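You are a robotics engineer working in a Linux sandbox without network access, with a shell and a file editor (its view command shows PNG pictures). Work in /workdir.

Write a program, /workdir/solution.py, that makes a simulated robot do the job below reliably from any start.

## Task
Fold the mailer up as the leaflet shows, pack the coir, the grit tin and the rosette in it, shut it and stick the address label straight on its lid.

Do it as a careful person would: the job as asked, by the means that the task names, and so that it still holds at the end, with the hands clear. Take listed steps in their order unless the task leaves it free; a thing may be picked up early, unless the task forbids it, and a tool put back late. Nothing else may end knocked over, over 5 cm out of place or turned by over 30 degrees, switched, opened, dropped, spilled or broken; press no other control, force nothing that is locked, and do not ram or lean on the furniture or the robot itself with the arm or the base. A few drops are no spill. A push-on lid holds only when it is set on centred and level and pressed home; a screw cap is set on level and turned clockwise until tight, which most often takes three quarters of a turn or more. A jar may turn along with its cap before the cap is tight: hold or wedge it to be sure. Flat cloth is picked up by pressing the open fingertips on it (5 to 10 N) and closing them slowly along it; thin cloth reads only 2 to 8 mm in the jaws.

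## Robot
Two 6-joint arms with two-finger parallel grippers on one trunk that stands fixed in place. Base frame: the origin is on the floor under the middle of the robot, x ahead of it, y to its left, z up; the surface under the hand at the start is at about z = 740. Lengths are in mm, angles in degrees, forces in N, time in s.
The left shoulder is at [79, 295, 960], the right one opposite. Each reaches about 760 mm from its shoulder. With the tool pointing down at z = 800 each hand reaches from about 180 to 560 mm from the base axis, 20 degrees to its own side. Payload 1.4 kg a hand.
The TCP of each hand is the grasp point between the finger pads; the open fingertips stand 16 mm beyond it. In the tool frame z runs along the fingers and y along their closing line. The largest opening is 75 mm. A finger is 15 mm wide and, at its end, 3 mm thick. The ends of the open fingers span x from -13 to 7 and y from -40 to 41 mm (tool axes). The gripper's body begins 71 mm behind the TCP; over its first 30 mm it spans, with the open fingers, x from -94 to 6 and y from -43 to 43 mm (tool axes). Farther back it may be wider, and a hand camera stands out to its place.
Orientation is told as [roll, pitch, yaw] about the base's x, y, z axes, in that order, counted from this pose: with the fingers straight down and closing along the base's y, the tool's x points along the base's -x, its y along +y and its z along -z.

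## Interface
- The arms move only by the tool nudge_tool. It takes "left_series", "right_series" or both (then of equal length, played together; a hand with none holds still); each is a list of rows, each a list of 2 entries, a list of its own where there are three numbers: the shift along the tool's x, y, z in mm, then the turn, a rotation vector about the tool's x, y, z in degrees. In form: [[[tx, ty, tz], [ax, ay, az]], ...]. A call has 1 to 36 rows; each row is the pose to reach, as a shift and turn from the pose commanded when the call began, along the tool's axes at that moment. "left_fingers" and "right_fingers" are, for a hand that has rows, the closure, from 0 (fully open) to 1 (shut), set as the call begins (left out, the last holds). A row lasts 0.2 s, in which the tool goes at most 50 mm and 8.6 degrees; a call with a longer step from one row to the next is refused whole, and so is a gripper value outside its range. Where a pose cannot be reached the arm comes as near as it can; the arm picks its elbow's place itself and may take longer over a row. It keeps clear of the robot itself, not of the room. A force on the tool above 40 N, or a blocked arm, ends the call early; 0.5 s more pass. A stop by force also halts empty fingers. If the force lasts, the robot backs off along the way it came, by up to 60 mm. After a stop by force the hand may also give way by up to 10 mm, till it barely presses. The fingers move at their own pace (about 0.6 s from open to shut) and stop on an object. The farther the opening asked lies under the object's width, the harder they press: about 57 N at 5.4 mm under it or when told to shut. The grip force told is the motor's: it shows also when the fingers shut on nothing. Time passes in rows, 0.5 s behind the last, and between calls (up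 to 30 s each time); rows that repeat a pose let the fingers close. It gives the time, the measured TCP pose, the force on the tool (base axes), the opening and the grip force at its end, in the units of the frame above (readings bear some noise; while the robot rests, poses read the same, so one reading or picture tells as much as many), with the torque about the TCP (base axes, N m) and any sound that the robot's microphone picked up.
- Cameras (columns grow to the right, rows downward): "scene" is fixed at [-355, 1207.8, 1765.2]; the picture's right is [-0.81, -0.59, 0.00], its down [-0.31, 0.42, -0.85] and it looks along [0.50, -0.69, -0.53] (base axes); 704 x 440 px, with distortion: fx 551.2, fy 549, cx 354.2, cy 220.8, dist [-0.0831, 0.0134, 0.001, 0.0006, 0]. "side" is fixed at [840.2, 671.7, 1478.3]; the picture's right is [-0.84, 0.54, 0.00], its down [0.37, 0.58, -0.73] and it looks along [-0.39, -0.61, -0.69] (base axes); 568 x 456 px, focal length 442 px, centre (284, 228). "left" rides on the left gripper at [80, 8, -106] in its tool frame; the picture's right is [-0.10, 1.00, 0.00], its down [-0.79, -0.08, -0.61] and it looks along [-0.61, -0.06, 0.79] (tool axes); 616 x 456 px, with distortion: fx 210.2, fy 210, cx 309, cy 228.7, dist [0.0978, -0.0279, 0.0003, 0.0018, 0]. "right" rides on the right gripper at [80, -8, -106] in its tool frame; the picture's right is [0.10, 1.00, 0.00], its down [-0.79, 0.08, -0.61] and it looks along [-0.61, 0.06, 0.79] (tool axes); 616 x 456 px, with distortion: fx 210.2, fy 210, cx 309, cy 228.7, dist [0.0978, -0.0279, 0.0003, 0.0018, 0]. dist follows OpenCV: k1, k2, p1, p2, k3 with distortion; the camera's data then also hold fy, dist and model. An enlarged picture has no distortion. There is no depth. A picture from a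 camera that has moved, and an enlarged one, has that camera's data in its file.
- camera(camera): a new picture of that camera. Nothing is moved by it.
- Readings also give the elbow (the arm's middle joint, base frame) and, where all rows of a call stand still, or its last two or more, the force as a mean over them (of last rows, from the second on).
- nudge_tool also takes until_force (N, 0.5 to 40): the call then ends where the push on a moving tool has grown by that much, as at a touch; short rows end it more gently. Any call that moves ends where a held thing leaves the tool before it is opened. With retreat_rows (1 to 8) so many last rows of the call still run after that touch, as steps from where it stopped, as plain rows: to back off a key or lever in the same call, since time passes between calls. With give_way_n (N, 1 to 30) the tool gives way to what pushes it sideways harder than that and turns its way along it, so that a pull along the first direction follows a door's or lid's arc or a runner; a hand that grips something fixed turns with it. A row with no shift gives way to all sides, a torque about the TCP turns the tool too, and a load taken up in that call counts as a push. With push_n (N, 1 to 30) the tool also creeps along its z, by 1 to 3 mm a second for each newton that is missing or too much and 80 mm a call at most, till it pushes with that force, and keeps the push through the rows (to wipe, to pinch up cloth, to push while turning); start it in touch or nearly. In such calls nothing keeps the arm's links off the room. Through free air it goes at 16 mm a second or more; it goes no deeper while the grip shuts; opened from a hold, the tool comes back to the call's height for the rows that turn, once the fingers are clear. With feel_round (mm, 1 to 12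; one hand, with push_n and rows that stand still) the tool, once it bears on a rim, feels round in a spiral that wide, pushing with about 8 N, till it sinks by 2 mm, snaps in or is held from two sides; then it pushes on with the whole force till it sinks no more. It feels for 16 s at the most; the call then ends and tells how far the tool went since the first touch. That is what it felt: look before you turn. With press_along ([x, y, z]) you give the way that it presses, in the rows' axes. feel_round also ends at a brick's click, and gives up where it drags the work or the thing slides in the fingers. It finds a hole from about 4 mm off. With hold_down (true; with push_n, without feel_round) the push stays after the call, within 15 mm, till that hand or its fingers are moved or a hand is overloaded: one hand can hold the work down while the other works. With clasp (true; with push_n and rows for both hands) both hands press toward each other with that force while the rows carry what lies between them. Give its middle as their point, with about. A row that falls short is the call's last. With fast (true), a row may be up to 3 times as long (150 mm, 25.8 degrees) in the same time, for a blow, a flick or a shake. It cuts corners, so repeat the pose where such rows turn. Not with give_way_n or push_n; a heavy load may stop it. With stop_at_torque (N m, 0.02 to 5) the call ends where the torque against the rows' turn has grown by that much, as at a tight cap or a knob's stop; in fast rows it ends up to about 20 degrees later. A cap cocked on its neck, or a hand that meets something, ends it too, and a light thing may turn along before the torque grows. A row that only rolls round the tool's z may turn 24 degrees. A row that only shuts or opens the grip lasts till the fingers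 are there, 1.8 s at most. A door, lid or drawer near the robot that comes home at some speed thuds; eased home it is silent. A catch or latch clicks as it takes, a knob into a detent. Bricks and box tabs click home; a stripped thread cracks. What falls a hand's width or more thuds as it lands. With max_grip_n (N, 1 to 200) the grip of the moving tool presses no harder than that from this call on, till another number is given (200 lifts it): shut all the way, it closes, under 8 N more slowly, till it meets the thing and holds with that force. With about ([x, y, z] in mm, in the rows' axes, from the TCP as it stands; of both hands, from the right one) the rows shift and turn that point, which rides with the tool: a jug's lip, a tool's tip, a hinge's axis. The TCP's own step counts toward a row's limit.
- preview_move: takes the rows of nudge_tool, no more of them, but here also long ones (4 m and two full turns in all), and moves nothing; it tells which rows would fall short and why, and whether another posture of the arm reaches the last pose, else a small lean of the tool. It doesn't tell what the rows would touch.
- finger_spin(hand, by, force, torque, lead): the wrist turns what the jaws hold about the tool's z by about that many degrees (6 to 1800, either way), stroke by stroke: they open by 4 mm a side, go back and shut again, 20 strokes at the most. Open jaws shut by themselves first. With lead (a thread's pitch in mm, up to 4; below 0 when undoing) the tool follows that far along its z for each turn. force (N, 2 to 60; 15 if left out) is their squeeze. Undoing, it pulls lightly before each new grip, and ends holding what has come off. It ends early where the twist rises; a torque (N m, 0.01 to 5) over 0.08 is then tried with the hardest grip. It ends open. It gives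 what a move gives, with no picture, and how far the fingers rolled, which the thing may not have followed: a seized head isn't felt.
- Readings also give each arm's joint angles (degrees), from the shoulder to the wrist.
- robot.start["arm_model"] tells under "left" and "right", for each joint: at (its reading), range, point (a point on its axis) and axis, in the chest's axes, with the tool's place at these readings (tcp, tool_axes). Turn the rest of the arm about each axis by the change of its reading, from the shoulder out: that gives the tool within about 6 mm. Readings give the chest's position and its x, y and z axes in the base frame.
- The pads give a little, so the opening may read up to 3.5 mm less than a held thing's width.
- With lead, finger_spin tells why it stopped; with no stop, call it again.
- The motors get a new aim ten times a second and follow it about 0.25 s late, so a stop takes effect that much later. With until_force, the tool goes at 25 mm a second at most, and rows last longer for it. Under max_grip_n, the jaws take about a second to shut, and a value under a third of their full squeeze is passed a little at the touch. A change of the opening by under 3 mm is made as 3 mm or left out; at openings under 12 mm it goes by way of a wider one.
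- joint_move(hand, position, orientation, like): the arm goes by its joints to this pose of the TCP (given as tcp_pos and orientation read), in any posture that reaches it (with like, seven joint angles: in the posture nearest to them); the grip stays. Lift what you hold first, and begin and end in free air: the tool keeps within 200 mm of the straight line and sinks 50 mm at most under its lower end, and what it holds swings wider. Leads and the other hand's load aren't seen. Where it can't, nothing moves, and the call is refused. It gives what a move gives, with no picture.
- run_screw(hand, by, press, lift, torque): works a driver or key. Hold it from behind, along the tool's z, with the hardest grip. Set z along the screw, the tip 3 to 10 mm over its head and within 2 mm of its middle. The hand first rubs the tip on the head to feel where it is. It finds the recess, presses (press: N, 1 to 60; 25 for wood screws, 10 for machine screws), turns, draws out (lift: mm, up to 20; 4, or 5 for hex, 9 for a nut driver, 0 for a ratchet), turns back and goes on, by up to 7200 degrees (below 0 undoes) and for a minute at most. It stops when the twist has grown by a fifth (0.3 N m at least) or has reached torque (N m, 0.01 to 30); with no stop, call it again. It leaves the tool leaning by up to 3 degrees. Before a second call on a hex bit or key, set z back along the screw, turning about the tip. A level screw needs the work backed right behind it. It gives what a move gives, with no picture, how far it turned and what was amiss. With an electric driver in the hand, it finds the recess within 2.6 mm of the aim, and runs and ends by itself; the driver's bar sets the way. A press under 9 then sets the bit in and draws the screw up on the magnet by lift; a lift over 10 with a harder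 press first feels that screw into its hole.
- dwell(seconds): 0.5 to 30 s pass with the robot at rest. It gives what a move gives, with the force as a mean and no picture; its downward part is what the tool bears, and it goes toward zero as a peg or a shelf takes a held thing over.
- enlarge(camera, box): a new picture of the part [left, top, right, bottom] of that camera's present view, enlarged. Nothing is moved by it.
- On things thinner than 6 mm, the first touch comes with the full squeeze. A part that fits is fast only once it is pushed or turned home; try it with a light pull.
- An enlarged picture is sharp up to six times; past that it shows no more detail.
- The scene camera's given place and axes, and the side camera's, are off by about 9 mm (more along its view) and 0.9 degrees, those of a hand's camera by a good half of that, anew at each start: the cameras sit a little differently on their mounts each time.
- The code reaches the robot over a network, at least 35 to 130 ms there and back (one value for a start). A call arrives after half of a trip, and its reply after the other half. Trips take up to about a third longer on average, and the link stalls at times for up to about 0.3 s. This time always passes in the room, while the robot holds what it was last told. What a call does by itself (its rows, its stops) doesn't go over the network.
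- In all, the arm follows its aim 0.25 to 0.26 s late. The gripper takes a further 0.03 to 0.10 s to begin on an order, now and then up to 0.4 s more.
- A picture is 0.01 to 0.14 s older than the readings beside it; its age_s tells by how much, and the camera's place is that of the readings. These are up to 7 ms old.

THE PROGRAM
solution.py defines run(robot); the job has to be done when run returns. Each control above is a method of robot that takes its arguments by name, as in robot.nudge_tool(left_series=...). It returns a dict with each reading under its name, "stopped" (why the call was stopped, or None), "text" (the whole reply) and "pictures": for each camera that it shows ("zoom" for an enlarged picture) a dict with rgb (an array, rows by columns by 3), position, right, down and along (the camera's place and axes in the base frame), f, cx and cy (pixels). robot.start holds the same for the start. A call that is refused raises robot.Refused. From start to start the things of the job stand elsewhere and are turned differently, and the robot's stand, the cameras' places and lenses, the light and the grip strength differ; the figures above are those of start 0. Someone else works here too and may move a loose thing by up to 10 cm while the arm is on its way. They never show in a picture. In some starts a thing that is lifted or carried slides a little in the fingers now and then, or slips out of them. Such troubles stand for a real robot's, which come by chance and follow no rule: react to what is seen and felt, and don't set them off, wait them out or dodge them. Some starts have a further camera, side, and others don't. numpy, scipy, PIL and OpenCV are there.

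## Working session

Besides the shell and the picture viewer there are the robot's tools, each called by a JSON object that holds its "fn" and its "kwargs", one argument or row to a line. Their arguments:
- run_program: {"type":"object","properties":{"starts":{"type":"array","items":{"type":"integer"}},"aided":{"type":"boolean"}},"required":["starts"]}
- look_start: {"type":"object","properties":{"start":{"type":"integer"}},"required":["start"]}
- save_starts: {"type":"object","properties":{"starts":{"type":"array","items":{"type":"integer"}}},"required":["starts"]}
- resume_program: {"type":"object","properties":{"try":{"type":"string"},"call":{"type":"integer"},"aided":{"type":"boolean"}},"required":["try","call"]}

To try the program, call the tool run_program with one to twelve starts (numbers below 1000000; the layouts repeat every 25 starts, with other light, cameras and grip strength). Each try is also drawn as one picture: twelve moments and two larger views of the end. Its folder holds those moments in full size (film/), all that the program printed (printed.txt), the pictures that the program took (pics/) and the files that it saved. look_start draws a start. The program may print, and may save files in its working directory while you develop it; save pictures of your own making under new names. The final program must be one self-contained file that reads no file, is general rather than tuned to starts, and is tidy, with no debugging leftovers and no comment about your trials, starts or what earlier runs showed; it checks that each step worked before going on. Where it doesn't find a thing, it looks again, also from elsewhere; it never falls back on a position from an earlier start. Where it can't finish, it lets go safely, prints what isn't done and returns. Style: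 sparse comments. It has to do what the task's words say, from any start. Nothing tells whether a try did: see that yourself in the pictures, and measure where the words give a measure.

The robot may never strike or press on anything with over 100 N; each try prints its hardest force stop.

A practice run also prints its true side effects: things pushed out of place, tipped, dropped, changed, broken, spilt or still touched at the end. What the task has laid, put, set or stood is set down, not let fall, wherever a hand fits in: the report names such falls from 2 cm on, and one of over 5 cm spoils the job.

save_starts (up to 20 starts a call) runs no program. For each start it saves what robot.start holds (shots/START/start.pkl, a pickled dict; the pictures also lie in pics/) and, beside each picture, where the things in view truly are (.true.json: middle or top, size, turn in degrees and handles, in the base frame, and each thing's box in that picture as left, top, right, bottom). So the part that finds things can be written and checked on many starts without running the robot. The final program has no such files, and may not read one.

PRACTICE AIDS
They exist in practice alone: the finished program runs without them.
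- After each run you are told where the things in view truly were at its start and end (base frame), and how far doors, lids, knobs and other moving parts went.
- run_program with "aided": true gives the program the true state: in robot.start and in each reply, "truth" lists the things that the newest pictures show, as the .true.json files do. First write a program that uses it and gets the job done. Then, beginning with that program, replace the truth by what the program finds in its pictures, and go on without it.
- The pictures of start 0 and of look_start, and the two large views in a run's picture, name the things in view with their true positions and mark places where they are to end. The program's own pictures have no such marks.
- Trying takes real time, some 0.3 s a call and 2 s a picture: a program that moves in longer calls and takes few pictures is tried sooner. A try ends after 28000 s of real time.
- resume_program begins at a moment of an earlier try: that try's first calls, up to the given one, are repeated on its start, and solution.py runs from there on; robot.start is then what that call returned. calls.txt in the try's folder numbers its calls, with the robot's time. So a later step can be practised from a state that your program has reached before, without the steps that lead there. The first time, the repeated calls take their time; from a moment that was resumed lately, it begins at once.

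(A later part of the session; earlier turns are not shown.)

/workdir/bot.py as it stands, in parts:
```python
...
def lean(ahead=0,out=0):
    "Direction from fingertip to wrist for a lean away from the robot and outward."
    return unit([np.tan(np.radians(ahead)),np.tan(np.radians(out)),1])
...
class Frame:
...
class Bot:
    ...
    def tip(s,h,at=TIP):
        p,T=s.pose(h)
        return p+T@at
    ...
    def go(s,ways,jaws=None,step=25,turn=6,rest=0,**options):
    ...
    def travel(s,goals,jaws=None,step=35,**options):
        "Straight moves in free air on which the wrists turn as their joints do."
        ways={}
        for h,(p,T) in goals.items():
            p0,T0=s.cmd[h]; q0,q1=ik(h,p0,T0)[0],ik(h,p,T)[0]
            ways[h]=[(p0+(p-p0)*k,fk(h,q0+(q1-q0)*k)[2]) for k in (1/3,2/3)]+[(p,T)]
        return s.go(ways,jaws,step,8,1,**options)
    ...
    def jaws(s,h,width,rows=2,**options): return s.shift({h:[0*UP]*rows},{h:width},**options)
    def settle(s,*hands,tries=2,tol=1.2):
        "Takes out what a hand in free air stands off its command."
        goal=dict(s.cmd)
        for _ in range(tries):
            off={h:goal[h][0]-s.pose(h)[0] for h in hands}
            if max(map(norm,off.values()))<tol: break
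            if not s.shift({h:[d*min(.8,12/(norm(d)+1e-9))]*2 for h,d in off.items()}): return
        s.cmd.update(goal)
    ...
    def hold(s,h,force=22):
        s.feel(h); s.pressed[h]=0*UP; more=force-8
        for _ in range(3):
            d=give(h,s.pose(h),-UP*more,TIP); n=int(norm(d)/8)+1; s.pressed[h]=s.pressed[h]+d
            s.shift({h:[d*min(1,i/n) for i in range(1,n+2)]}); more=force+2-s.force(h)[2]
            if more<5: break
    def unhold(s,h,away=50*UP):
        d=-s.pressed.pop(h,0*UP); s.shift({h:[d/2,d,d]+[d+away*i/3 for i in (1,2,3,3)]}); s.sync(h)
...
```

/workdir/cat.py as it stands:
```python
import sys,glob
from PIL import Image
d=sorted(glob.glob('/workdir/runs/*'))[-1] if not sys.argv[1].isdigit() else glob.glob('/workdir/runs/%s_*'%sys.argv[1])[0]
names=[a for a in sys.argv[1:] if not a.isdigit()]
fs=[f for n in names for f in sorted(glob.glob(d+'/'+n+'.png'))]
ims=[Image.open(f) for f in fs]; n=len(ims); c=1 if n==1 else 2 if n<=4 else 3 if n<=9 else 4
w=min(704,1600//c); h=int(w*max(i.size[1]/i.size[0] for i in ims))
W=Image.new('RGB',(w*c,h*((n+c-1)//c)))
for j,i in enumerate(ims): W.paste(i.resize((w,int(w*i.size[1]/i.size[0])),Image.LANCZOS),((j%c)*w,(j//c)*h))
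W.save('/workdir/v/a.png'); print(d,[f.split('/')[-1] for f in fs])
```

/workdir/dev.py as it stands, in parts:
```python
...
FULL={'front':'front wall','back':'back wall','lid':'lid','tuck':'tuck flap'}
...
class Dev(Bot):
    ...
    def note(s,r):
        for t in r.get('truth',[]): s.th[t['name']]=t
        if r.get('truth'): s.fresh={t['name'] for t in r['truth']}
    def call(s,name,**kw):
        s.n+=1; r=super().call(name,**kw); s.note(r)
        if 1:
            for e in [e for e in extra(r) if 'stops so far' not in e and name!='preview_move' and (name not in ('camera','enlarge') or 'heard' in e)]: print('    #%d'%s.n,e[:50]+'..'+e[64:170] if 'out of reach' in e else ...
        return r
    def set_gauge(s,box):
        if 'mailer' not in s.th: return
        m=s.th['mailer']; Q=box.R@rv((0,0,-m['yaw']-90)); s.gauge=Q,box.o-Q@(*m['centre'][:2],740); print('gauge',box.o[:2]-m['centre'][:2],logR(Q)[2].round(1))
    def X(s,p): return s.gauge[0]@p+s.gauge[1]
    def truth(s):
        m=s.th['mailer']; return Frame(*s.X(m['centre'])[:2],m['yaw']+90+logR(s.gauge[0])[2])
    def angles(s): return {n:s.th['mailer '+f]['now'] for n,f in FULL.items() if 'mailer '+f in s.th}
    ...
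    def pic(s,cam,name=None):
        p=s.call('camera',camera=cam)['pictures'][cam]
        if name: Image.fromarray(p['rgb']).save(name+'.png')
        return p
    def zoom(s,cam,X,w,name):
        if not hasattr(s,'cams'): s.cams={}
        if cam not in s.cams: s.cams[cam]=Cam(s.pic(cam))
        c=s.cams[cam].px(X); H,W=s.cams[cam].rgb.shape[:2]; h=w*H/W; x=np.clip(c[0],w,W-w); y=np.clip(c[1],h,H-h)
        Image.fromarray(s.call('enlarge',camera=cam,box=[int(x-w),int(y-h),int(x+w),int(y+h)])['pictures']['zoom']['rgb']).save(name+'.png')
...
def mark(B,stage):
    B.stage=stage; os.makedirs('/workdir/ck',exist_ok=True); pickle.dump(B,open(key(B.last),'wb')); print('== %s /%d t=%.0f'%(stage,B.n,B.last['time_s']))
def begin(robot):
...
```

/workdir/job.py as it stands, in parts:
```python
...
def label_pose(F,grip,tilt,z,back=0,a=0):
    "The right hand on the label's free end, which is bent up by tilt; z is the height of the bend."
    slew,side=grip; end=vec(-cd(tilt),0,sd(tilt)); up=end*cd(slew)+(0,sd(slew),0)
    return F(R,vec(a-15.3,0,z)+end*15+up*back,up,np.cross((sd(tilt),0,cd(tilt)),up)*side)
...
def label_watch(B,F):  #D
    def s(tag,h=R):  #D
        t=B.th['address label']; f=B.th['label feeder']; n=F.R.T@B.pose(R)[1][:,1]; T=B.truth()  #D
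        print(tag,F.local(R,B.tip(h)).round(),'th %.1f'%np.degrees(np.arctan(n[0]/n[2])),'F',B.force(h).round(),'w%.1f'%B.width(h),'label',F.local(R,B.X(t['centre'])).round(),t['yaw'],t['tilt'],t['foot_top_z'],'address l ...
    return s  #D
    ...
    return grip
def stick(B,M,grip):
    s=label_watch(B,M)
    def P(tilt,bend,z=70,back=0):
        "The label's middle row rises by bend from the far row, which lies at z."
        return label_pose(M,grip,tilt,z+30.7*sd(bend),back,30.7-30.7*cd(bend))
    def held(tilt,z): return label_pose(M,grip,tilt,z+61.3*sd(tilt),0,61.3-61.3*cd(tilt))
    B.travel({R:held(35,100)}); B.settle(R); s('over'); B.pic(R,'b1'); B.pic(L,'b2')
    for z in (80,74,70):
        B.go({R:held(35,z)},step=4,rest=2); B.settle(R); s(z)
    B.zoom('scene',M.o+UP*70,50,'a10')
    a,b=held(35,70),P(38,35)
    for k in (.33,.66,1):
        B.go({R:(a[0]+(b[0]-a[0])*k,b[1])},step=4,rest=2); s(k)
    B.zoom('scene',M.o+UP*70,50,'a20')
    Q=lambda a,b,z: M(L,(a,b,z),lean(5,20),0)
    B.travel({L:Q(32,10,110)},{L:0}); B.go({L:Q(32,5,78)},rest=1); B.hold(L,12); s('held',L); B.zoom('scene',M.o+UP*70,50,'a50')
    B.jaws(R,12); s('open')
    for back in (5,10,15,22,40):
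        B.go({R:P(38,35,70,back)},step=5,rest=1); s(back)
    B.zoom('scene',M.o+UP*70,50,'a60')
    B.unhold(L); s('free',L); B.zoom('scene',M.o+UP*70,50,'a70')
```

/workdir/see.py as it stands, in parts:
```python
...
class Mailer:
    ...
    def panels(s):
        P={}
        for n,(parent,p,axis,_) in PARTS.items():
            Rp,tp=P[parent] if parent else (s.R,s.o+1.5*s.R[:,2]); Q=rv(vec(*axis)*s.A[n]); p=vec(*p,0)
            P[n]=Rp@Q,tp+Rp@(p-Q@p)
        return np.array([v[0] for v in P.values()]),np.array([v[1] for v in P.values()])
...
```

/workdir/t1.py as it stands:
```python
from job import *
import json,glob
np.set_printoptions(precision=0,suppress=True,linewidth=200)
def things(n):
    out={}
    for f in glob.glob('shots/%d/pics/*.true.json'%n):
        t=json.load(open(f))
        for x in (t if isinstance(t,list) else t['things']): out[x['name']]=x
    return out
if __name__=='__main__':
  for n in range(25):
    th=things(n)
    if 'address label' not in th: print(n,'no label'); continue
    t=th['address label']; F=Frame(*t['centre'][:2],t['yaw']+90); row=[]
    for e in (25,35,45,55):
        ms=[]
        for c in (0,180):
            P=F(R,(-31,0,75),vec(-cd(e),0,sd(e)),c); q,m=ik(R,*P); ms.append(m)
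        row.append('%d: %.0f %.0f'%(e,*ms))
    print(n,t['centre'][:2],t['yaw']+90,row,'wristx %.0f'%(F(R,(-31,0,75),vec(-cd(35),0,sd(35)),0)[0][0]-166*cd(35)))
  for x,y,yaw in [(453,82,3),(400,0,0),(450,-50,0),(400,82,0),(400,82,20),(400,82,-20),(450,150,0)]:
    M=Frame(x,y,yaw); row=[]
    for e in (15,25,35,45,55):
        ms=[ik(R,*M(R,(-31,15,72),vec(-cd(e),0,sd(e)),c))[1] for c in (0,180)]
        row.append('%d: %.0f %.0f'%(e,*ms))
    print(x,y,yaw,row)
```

View /workdir/v/a.png

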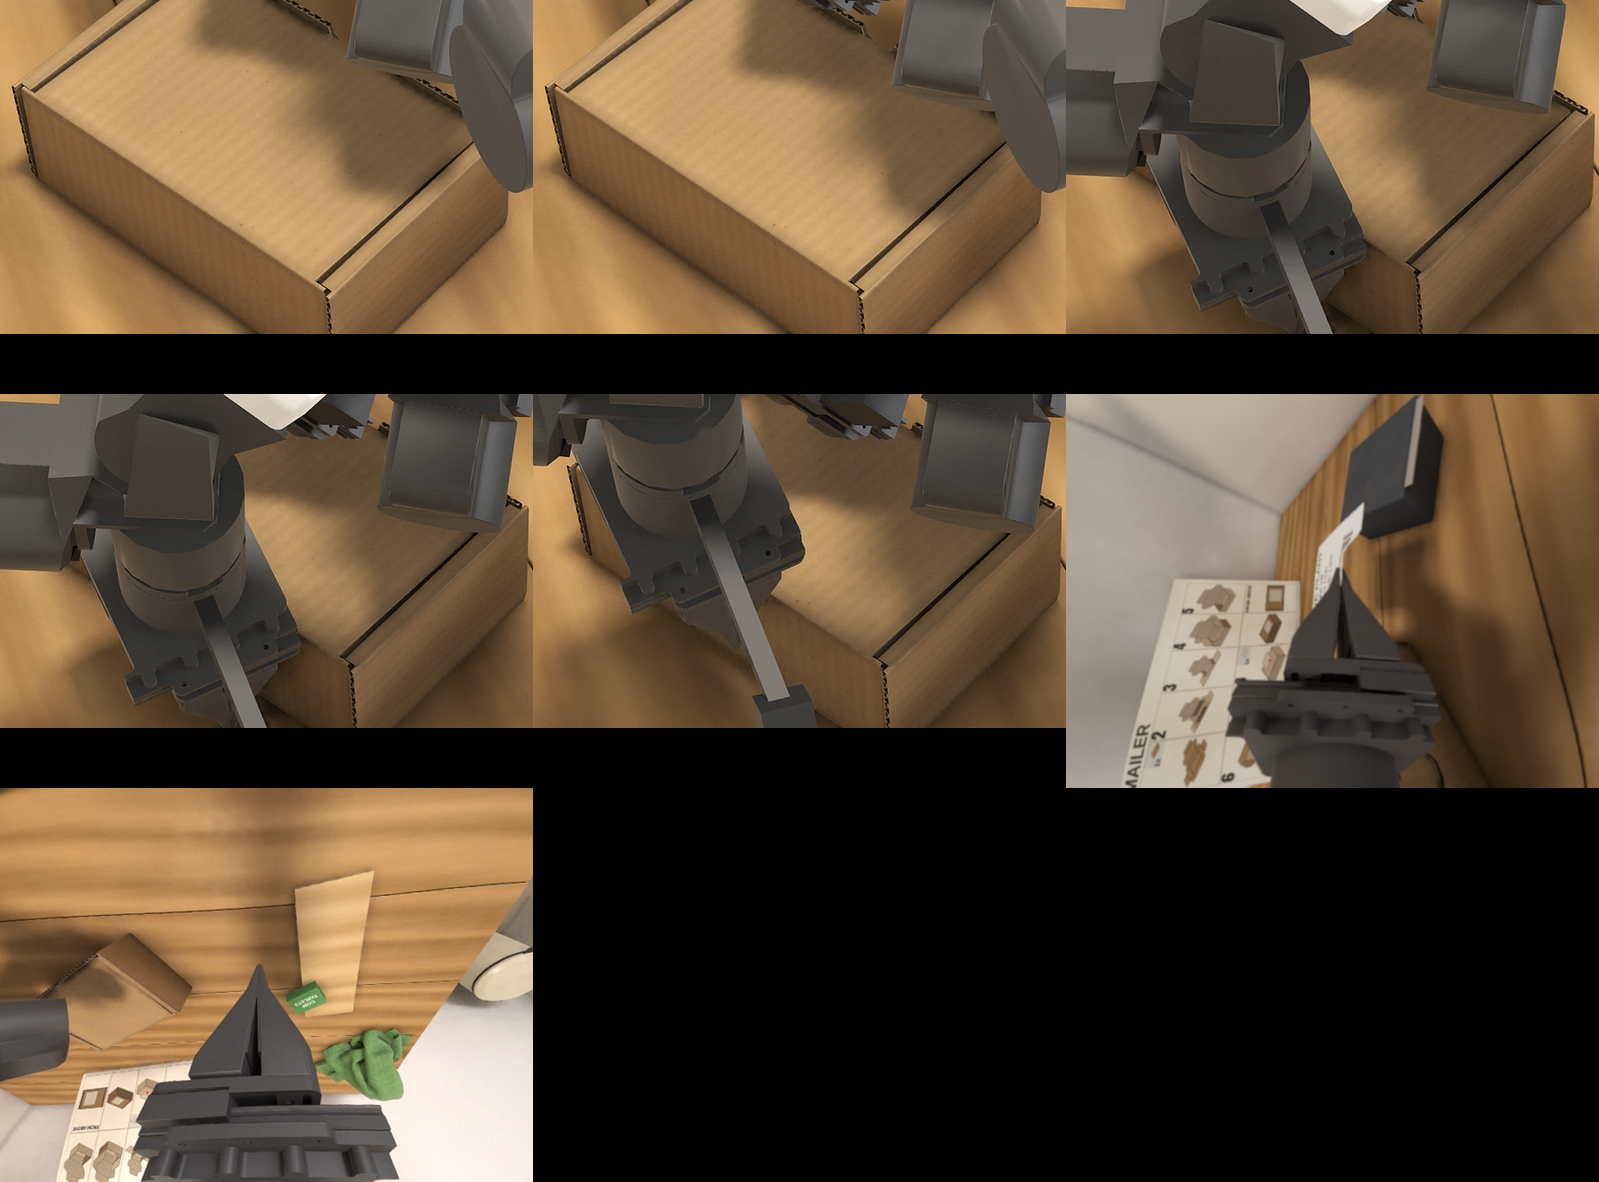

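```bash
cd /workdir && cat > solution.py <<'EOF'
import sys; sys.path.insert(0,'/workdir')
from dev import *
from job import *
def run(robot):
    B=begin(robot); F=Frame(*B.X(vec(375,-320,815))[:2],-10); s=label_watch(B,F); print(B.th['address label'])
    for i,t in enumerate((35,15,50,35)):
        B.travel({R:label_pose(F,B.grip,t,150,0,-8)}); s(t); B.pic(R,'a%d'%i); B.zoom('scene',B.tip(R)+(30,0,0),35,'b%d'%i)
    B.call('dwell',seconds=10); s('later')
EOF
```

```text
(no output)
```

{"fn": "resume_program", "kwargs": {
  "try": "137_start15",
  "call": 423,
  "aided": true
}}

```text
start 15: the program ran to its end; ended at 780 s after 13 calls; force stops 0; side effects: parcel label is still touched; picture: runs/138_start15/film.png
truly, at the start (base frame, mm): mailer middle [368.0, 19.0, 741.0], turned -91.0 degrees; coir middle [482.0, 425.0, 760.0], turned -83.0 degrees; mailer inside top [372.0, 19.0, 743.0], turned -91.0 degrees; grit tin middle [398.0, 415.0, 760.0], turned -83.0 degrees; rosette middle [315.0, 407.0, 766.0], turned -83.0 degrees; address label middle [375.0, -320.0, 815.0], turned -100.0 degrees; mailer right front ear middle [269.0, -109.0, 741.0], turned to -0.0 degrees (shut 90.0, open 0.0); mailer front wall middle [269.0, 20.0, 741.0], turned to 0.0 degrees (shut 90.0, open 0.0); mailer right outer wall middle [366.0, -119.0, 741.0], turned to 0.0 degrees (shut 90.0, open 0.0); mailer right wall top middle [365.0, -157.0, 741.0], turned to 0.0 degrees (shut 90.0, open 0.0); mailer right inner wall middle [365.0, -194.0, 741.0], turned to 0.0 degrees (shut 90.0, open 0.0); mailer left front ear middle [272.0, 149.0, 741.0], turned to -0.0 degrees (shut 90.0, open 0.0); mailer right back ear middle [463.0, -111.0,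 741.0], turned to 0.0 degrees (shut 90.0, open 0.0); mailer back wall middle [466.0, 18.0, 741.0], turned to -0.0 degrees (shut 90.0, open 0.0); mailer left outer wall middle [369.0, 157.0, 741.0], turned to 0.0 degrees (shut 90.0, open 0.0); goods board middle [398.0, 415.0, 744.0], turned -83.0 degrees
truly, at the end (base frame, mm): coir middle [465.0, 376.0, 760.0], turned -60.0 degrees; address label middle [365.0, -319.0, 893.0], turned -99.0 degrees; label feeder middle [406.0, -318.0, 777.0], turned -101.0 degrees; goods board middle [398.0, 415.0, 744.0], turned -83.0 degrees; mailer left wall top middle [381.0, 119.0, 810.0], turned to 91.3 degrees (shut 90.0, open 0.0); mailer left outer wall middle [379.0, 122.0, 776.0], turned to 89.6 degrees (shut 90.0, open 0.0); mailer left lid wing middle [385.0, 113.0, 782.0], turned to 89.2 degrees (shut 90.0, open 0.0); mailer right wall top middle [472.0, -59.0, 810.0], turned to 93.9 degrees (shut 90.0, open 0.0); mailer right outer wall middle [474.0, -62.0, 776.0], turned to 89.6 degrees (shut 90.0, open 0.0); mailer right inner wall middle [470.0, -56.0, 776.0], turned to 85.5 degrees (shut 90.0, open 0.0); mailer front wall middle [369.0, 1.0, 776.0], turned to 89.2 degrees (shut 90.0, open 0.0); mailer lid middle [427.0, 30.0, 808.0], turned to 91.0 degrees (shut 90.0, open 0.0); mailer back wall middle [483.0, 59.0, 776.0], turned to 91.1 degrees (shut 90.0, open 0.0); greenhouse pane board middle [500.0, 330.0, 570.0], turned -90.0 degrees
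truly, parts that move: mailer right front ear turns from 90 (shut) to 0 (open) degrees: -0 at the start, -0 to -0 on the way, -0 at the end; mailer front wall turns from 90 (shut) to 0 (open) degrees: 0 at the start, 0 to 89.3 on the way, 89.2 at the end; mailer right outer wall turns from 90 (shut) to 0 (open) degrees: 0 at the start, 0 to 89.6 on the way, 89.6 at the end; mailer right wall top turns from 90 (shut) to 0 (open) degrees: 0 at the start, 0 to 93.9 on the way, 93.9 at the end; mailer right inner wall turns from 90 (shut) to 0 (open) degrees: 0 at the start, 0 to 85.5 on the way, 85.5 at the end; mailer left front ear turns from 90 (shut) to 0 (open) degrees: -0 at the start, -0 to -0 on the way, -0 at the end; mailer right back ear turns from 90 (shut) to 0 (open) degrees: 0 at the start, 0 to 0 on the way, 0 at the end; mailer back wall turns from 90 (shut) to 0 (open) degrees: -0 at the start, -0 to 91.1 on the way, 91.1 at the end
```

```bash
cd /workdir && ./lg; python3 cat.py 'a*' 'b*'
```

```text
{'name': 'address label', 'centre': [367.0, -317.0, 895.0], 'size': [100.0, 92.0, 0.0], 'yaw': -100.0, 'tilt': 12, 'foot_top_z': [879.0, 912.0]}
35 [-36.  -1. 162.] th 34.8 F [ 1.  5. -3.] w0.3 label [ -8.  -2. 154.] -99.0 13 [877.0, 911.0] True [406.0, -318.0] M [  13.8 -409.3] -87.0
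15 [-39.  -1. 154.] th 15.4 F [ 1. -0.  1.] w0.3 label [ -9.  -1. 150.] -100.0 8 [882.0, 898.0] True [406.0, -318.0] M [  13.8 -409.3] -87.0
50 [-32.  -1. 163.] th 49.0 F [ 0.  2. -3.] w0.3 label [ -9.  -1. 150.] -98.0 25 [864.0, 916.0] True [406.0, -318.0] M [  13.8 -409.3] -87.0
35 [-37.  -1. 161.] th 36.2 F [ 0. -1.  2.] w0.3 label [-10.   1. 154.] -99.0 12 [877.0, 911.0] True [406.0, -318.0] M [  13.8 -409.3] -87.0
later [-37.  -1. 160.] th 36.0 F [ 0. -1.  2.] w0.3 label [-10.   1. 153.] -99.0 13 [876.0, 910.0] True [406.0, -318.0] M [  13.8 -409.3] -87.0
436 779.4 s dwell
/workdir/runs/138_start15 ['a0.png', 'a1.png', 'a2.png', 'a3.png', 'b0.png', 'b1.png', 'b2.png', 'b3.png']
```

View /workdir/v/a.png

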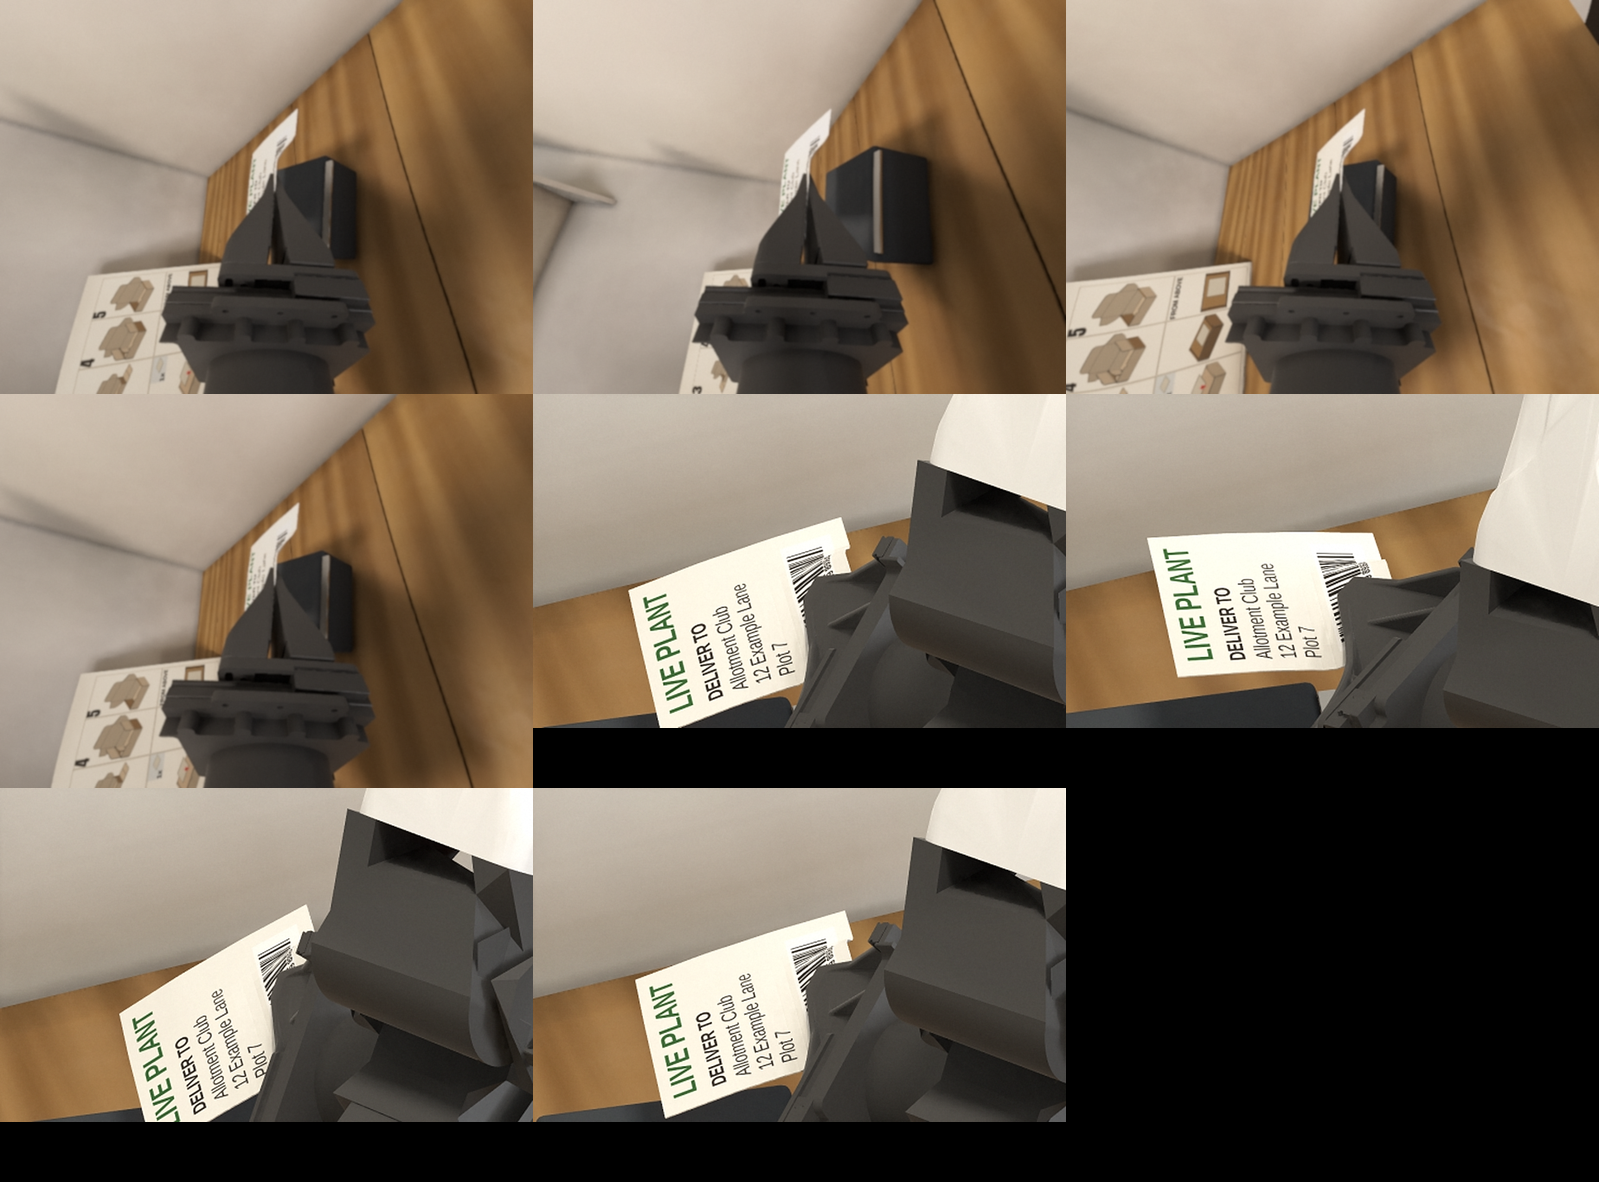

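```bash
cd /workdir && python3 - <<'EOF'
s=open('dev.py').read()
s=s.replace('''        if r.get('truth'): s.fresh={t['name'] for t in r['truth']}
''','''        if r.get('truth'):
            s.fresh={t['name'] for t in r['truth']}
            if 'mailer' not in s.fresh and 'mailer' in s.th:
                Q,t=Mailer((0,0,0),np.eye(3),s.angles()).panels(); A,Bq=[],[]
                for n in ('front','back','left outer','right outer','lid'):
                    if 'mailer '+FULL[n] in s.fresh:
                        P=np.array(PARTS[n][3]); i=NAMES.index(n); A.append(complex(*(Q[i]@(*(P.min(0)+P.max(0))/2,0)+t[i])[:2])); Bq.append(complex(*s.th['mailer '+FULL[n]]['centre'][:2]))
                if len(A)>1 and np.std(A)>25:
                    A,Bq=np.array(A),np.array(Bq); k=((Bq-Bq.mean())*np.conj(A-A.mean())).sum(); k/=abs(k); c=Bq.mean()-k*A.mean()
                    s.th['mailer']=dict(s.th['mailer'],centre=[c.real,c.imag,741],yaw=np.degrees(np.angle(k))-90,tilt=0)
''')
open('dev.py','w').write(s)
s=open('job.py').read()
i=s.index('def stick(B,M,grip):')
s=s[:i]+'''def stick(B,M,grip):
    s=label_watch(B,M); low=max(2,.9*(abs(grip[0])-25))
    P=lambda z,back=0: label_pose(M,grip,36,70+z,back,61.3-np.sqrt(61.3**2-min(z,36)**2))
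    B.travel({R:P(65)}); B.settle(R); s('over')
    for z in np.linspace(36,low,4):
        B.go({R:P(z)},step=4,rest=2); s(z)
    B.zoom('scene',M.o+UP*70,50,'a20')
    Q=lambda a,b,z: M(L,(a,b,z),lean(5,20),0)
    B.travel({L:Q(32,10,110)},{L:0}); B.go({L:Q(32,5,78)},rest=1); B.hold(L,12); s('held',L); B.zoom('scene',M.o+UP*70,50,'a50')
    B.jaws(R,12); s('open')
    for back in (5,10,15,22,40):
        B.go({R:P(low,back)},step=5,rest=1); s(back)
    B.zoom('scene',M.o+UP*70,50,'a60')
    B.unhold(L); s('free',L); B.zoom('scene',M.o+UP*70,50,'a70')
'''
open('job.py','w').write(s)
EOF
cat > solution.py <<'EOF'
import sys; sys.path.insert(0,'/workdir')
from dev import *
from job import *
def run(robot):
    B=begin(robot); B.jaws(R,0); M=B.truth(); print(M.o,M.yaw)
    stick(B,M,B.grip); mark(B,'stuck')
EOF
```

```text
(no output)
```

{"fn": "resume_program", "kwargs": {
  "try": "137_start15",
  "call": 423,
  "aided": true
}}

```text
start 15: the program ran to its end; ended at 791 s after 24 calls; force stops 0; side effects: none; picture: runs/139_start15/film.png
truly, at the start (base frame, mm): mailer middle [368.0, 19.0, 741.0], turned -91.0 degrees; coir middle [482.0, 425.0, 760.0], turned -83.0 degrees; mailer inside top [372.0, 19.0, 743.0], turned -91.0 degrees; grit tin middle [398.0, 415.0, 760.0], turned -83.0 degrees; rosette middle [315.0, 407.0, 766.0], turned -83.0 degrees; address label middle [375.0, -320.0, 815.0], turned -100.0 degrees; mailer right front ear middle [269.0, -109.0, 741.0], turned to -0.0 degrees (shut 90.0, open 0.0); mailer front wall middle [269.0, 20.0, 741.0], turned to 0.0 degrees (shut 90.0, open 0.0); mailer right outer wall middle [366.0, -119.0, 741.0], turned to 0.0 degrees (shut 90.0, open 0.0); mailer right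 wall top middle [365.0, -157.0, 741.0], turned to 0.0 degrees (shut 90.0, open 0.0); mailer right inner wall middle [365.0, -194.0, 741.0], turned to 0.0 degrees (shut 90.0, open 0.0); mailer left front ear middle [272.0, 149.0, 741.0], turned to -0.0 degrees (shut 90.0, open 0.0); mailer right back ear middle [463.0, -111.0, 741.0], turned to 0.0 degrees (shut 90.0, open 0.0); mailer back wall middle [466.0, 18.0, 741.0], turned to -0.0 degrees (shut 90.0, open 0.0); mailer left outer wall middle [369.0, 157.0, 741.0], turned to 0.0 degrees (shut 90.0, open 0.0); goods board middle [398.0, 415.0, 744.0], turned -83.0 degrees
truly, at the end (base frame, mm): mailer middle [427.0, 30.0, 741.0], turned -63.0 degrees; coir middle [465.0, 376.0, 760.0], turned -60.0 degrees; address label middle [422.0, 26.0, 810.0], turned -64.0 degrees; mailer lid middle [427.0, 30.0, 808.0], turned to 91.0 degrees (shut 90.0, open 0.0); mailer left wall top middle [381.0, 119.0, 810.0], turned to 91.3 degrees (shut 90.0, open 0.0); mailer back wall middle [483.0, 59.0, 776.0], turned to 91.1 degrees (shut 90.0, open 0.0); mailer front wall middle [369.0, 1.0, 776.0], turned to 89.3 degrees (shut 90.0, open 0.0); mailer tuck flap middle [372.0, 2.0, 775.0], turned to 88.6 degrees (shut 90.0, open 0.0); mailer left front ear middle [349.0, 103.0, 775.0], turned to 89.6 degrees (shut 90.0, open 0.0); mailer left lid wing middle [385.0, 112.0, 782.0], turned to 89.2 degrees (shut 90.0, open 0.0); mailer left inner wall middle [383.0, 116.0, 776.0], turned to 88.1 degrees (shut 90.0, open 0.0); mailer left outer wall middle [379.0, 122.0, 776.0], turned to 89.6 degrees (shut 90.0, open 0.0); mailer right wall top middle [472.0, -59.0, 810.0], turned to 93.9 degrees (shut 90.0, open 0.0); mailer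 right lid wing middle [469.0, -52.0, 782.0], turned to 89.1 degrees (shut 90.0, open 0.0); mailer right inner wall middle [470.0, -56.0, 776.0], turned to 85.5 degrees (shut 90.0, open 0.0); mailer right back ear middle [503.0, -43.0, 774.0], turned to 89.6 degrees (shut 90.0, open 0.0)
truly, parts that move: mailer right front ear turns from 90 (shut) to 0 (open) degrees: -0 at the start, -0 to -0 on the way, -0 at the end; mailer front wall turns from 90 (shut) to 0 (open) degrees: 0 at the start, 0 to 89.3 on the way, 89.3 at the end; mailer right outer wall turns from 90 (shut) to 0 (open) degrees: 0 at the start, 0 to 89.6 on the way, 89.6 at the end; mailer right wall top turns from 90 (shut) to 0 (open) degrees: 0 at the start, 0 to 93.9 on the way, 93.9 at the end; mailer right inner wall turns from 90 (shut) to 0 (open) degrees: 0 at the start, 0 to 85.5 on the way, 85.5 at the end; mailer left front ear turns from 90 (shut) to 0 (open) degrees: -0 at the start, -0 to 89.6 on the way, 89.6 at the end; mailer right back ear turns from 90 (shut) to 0 (open) degrees: 0 at the start, 0 to 89.6 on the way, 89.6 at the end; mailer back wall turns from 90 (shut) to 0 (open) degrees: -0 at the start, -0 to 91.1 on the way, 91.1 at the end
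```

```bash
cd /workdir && ./lg; python3 cat.py 'a*' 'b*'
```

```text
[424.2  21.5 740. ] 26.259123239165366
over [-14.  -1. 144.] th 36.1 F [-1. -6. -0.] w0.3 label [ 14.   3. 135.] -63.0 13 [858.0, 893.0] True [406.0, -318.0] M [0. 0.] -62.78755735378873
36.0 [-15.  -2. 118.] th 36.5 F [-1. -5.  3.] w0.3 label [ 13.   2. 110.] -63.0 13 [832.0, 868.0] True [406.0, -318.0] M [0. 0.] -62.78755735378873
31.5 [-17.  -1. 114.] th 36.8 F [0. 0. 2.] w0.3 label [ 12.   3. 106.] -63.0 13 [828.0, 863.0] True [406.0, -318.0] M [0. 0.] -62.78755735378873
27.0 [-20.  -1. 109.] th 37.0 F [1. 1. 1.] w0.3 label [  8.   3. 101.] -63.0 13 [823.0, 858.0] True [406.0, -318.0] M [0. 0.] -62.78755735378873
22.5 [-22.  -0. 107.] th 36.5 F [1. 2. 3.] w0.3 label [ 7.  3. 98.] -63.0 14 [820.0, 856.0] True [406.0, -318.0] M [0. 0.] -62.78755735378873
held [ 26. -11.  72.] th 35.7 F [ 3. -1. 14.] w0.0 label [ 3.  1. 94.] -63.0 52 [810.0, 858.0] True [406.0, -318.0] M [0.3 0.3] -63.0
open [-19.  -2. 109.] th 33.9 F [ 2. -0.  4.] w12.2 label [ 6.  2. 96.] -62.0 46 [810.0, 861.0] True [406.0, -318.0] M [0.3 0.3] -63.0
5 [-23.  -5. 109.] th 35.4 F [  1. -10.   2.] w12.2 label [ 3.  3. 94.] -62.0 40 [810.0, 857.0] True [406.0, -318.0] M [0.3 0.3] -63.0
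10 [-25.  -9. 111.] th 35.6 F [ -0. -11.   3.] w12.2 label [ 3.  3. 93.] -62.0 38 [810.0, 857.0] True [406.0, -318.0] M [0.3 0.3] -63.0
15 [-28. -13. 112.] th 35.6 F [  0. -11.   3.] w12.2 label [ 3.  3. 92.] -62.0 34 [810.0, 855.0] True [406.0, -318.0] M [0.3 0.3] -63.0
22 [-30. -19. 115.] th 35.5 F [  0. -12.   3.] w12.2 label [ 3.  4. 92.] -62.0 32 [810.0, 853.0] True [406.0, -318.0] M [0.3 0.3] -63.0
40 [-40. -33. 121.] th 35.5 F [ 0. -4.  1.] w12.2 label [-6.  2. 76.] -63.0 10 [810.0, 823.0] True [406.0, -318.0] M [0.3 0.3] -63.0
free [ 29.  -5. 114.] th 35.5 F [ 1. -0. -4.] w0.0 label [-6.  2. 70.] -64.0 2 [808.0, 812.0] True [406.0, -318.0] M [0.3 0.3] -63.0
== stuck /447 t=791
447 791.2 s enlarge
/workdir/runs/139_start15 ['a20.png', 'a50.png', 'a60.png', 'a70.png']
```

View /workdir/v/a.png

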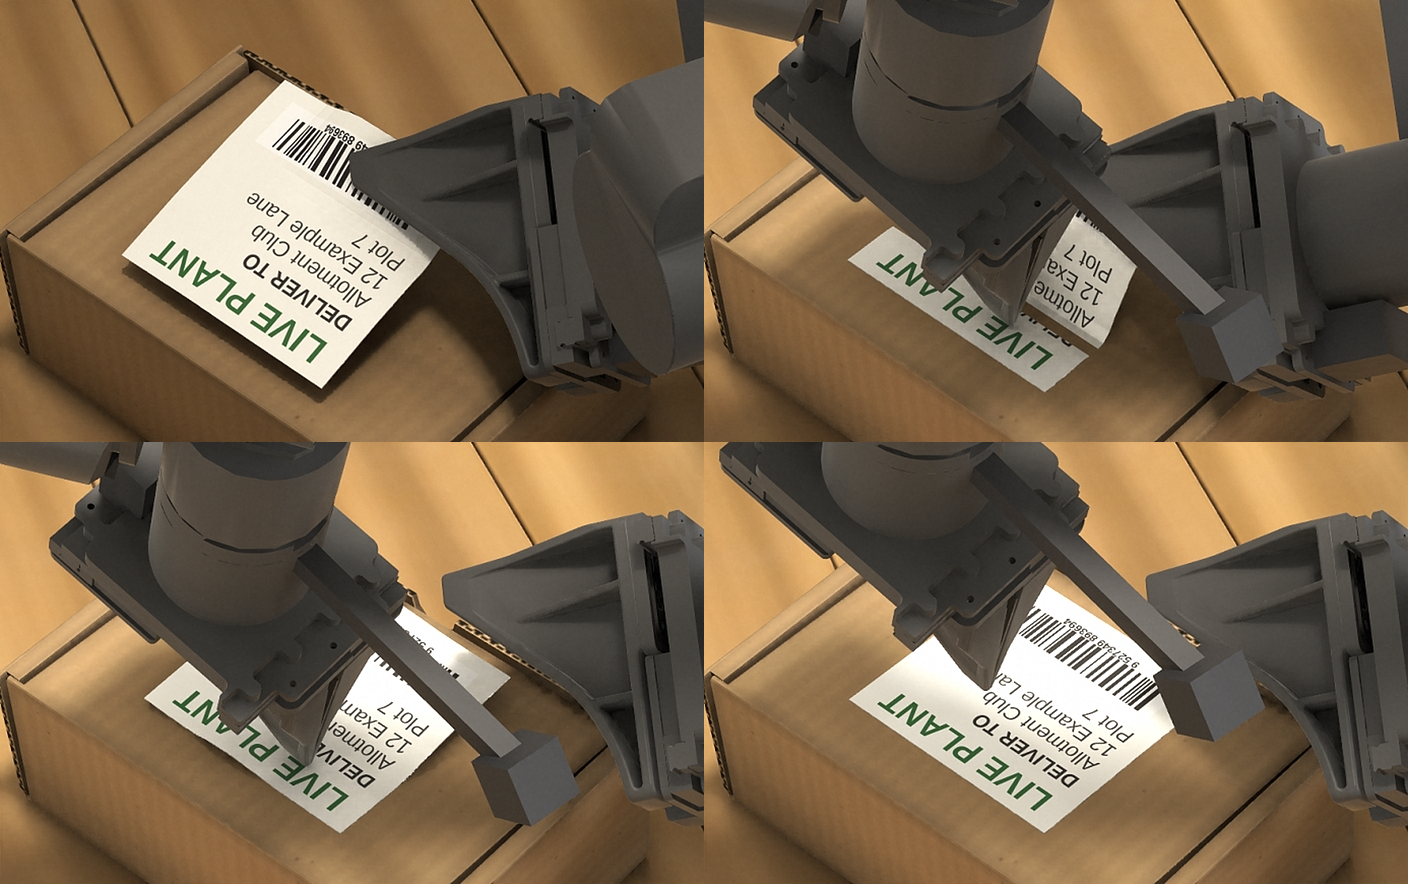

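```bash
cd /workdir && cat > t6.py <<'EOF'
from t1 import *
im=np.full((5*300,5*380,3),255,np.uint8)
for n in range(25):
    th=things(n); ox,oy=(n%5)*380,(n//5)*300
    f=lambda P:np.int32([(ox+190-p[1]*.28,oy+295-p[0]*.3) for p in P])
    for k,t in th.items():
        if k.startswith('mailer ') and k!='mailer leaflet' or t['centre'][2]<735 or t['size'][0]>600: continue
        if k=='mailer':
            b=Mailer((*t['centre'][:2],740),rv((0,0,t['yaw']+90)))
            for nm in NAMES: cv2.polylines(im,[f([b.o+b.R@(*p,0) for p in PARTS[nm][3]])],True,(150,120,60),1)
            continue
        Q=rv((0,0,t['yaw']))[:2,:2]; P=[vec(*t['centre'][:2])+Q@(u*t['size'][0]/2,v*t['size'][1]/2) for u,v in [(1,1),(1,-1),(-1,-1),(-1,1)]]
        cv2.polylines(im,[f(P)],True,{'coir':(0,160,0),'label feeder':(0,0,0),'rosette':(200,0,0)}.get(k,(0,0,200)),1)
        if k not in('coir','rosette','grit tin','label feeder','goods board','address label','mailer leaflet'): cv2.putText(im,k[:9]+' %d'%(t['foot_top_z'][1]-740),tuple(f(P).mean(0).astype(int)-(30,0)),0,.35,(200,0,200))
    for x in (200,400,600): cv2.line(im,*map(tuple,f([(x,600),(x,-600)])),(225,225,225))
    for y in (-300,0,300): cv2.line(im,*map(tuple,f([(0,y),(900,y)])),(225,225,225))
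    cv2.putText(im,str(n),(ox+5,oy+290),0,.6,(0,0,0))
from PIL import Image; Image.fromarray(im).save('v/a.png')
EOF
python3 t6.py
```

```text
(no output)
```

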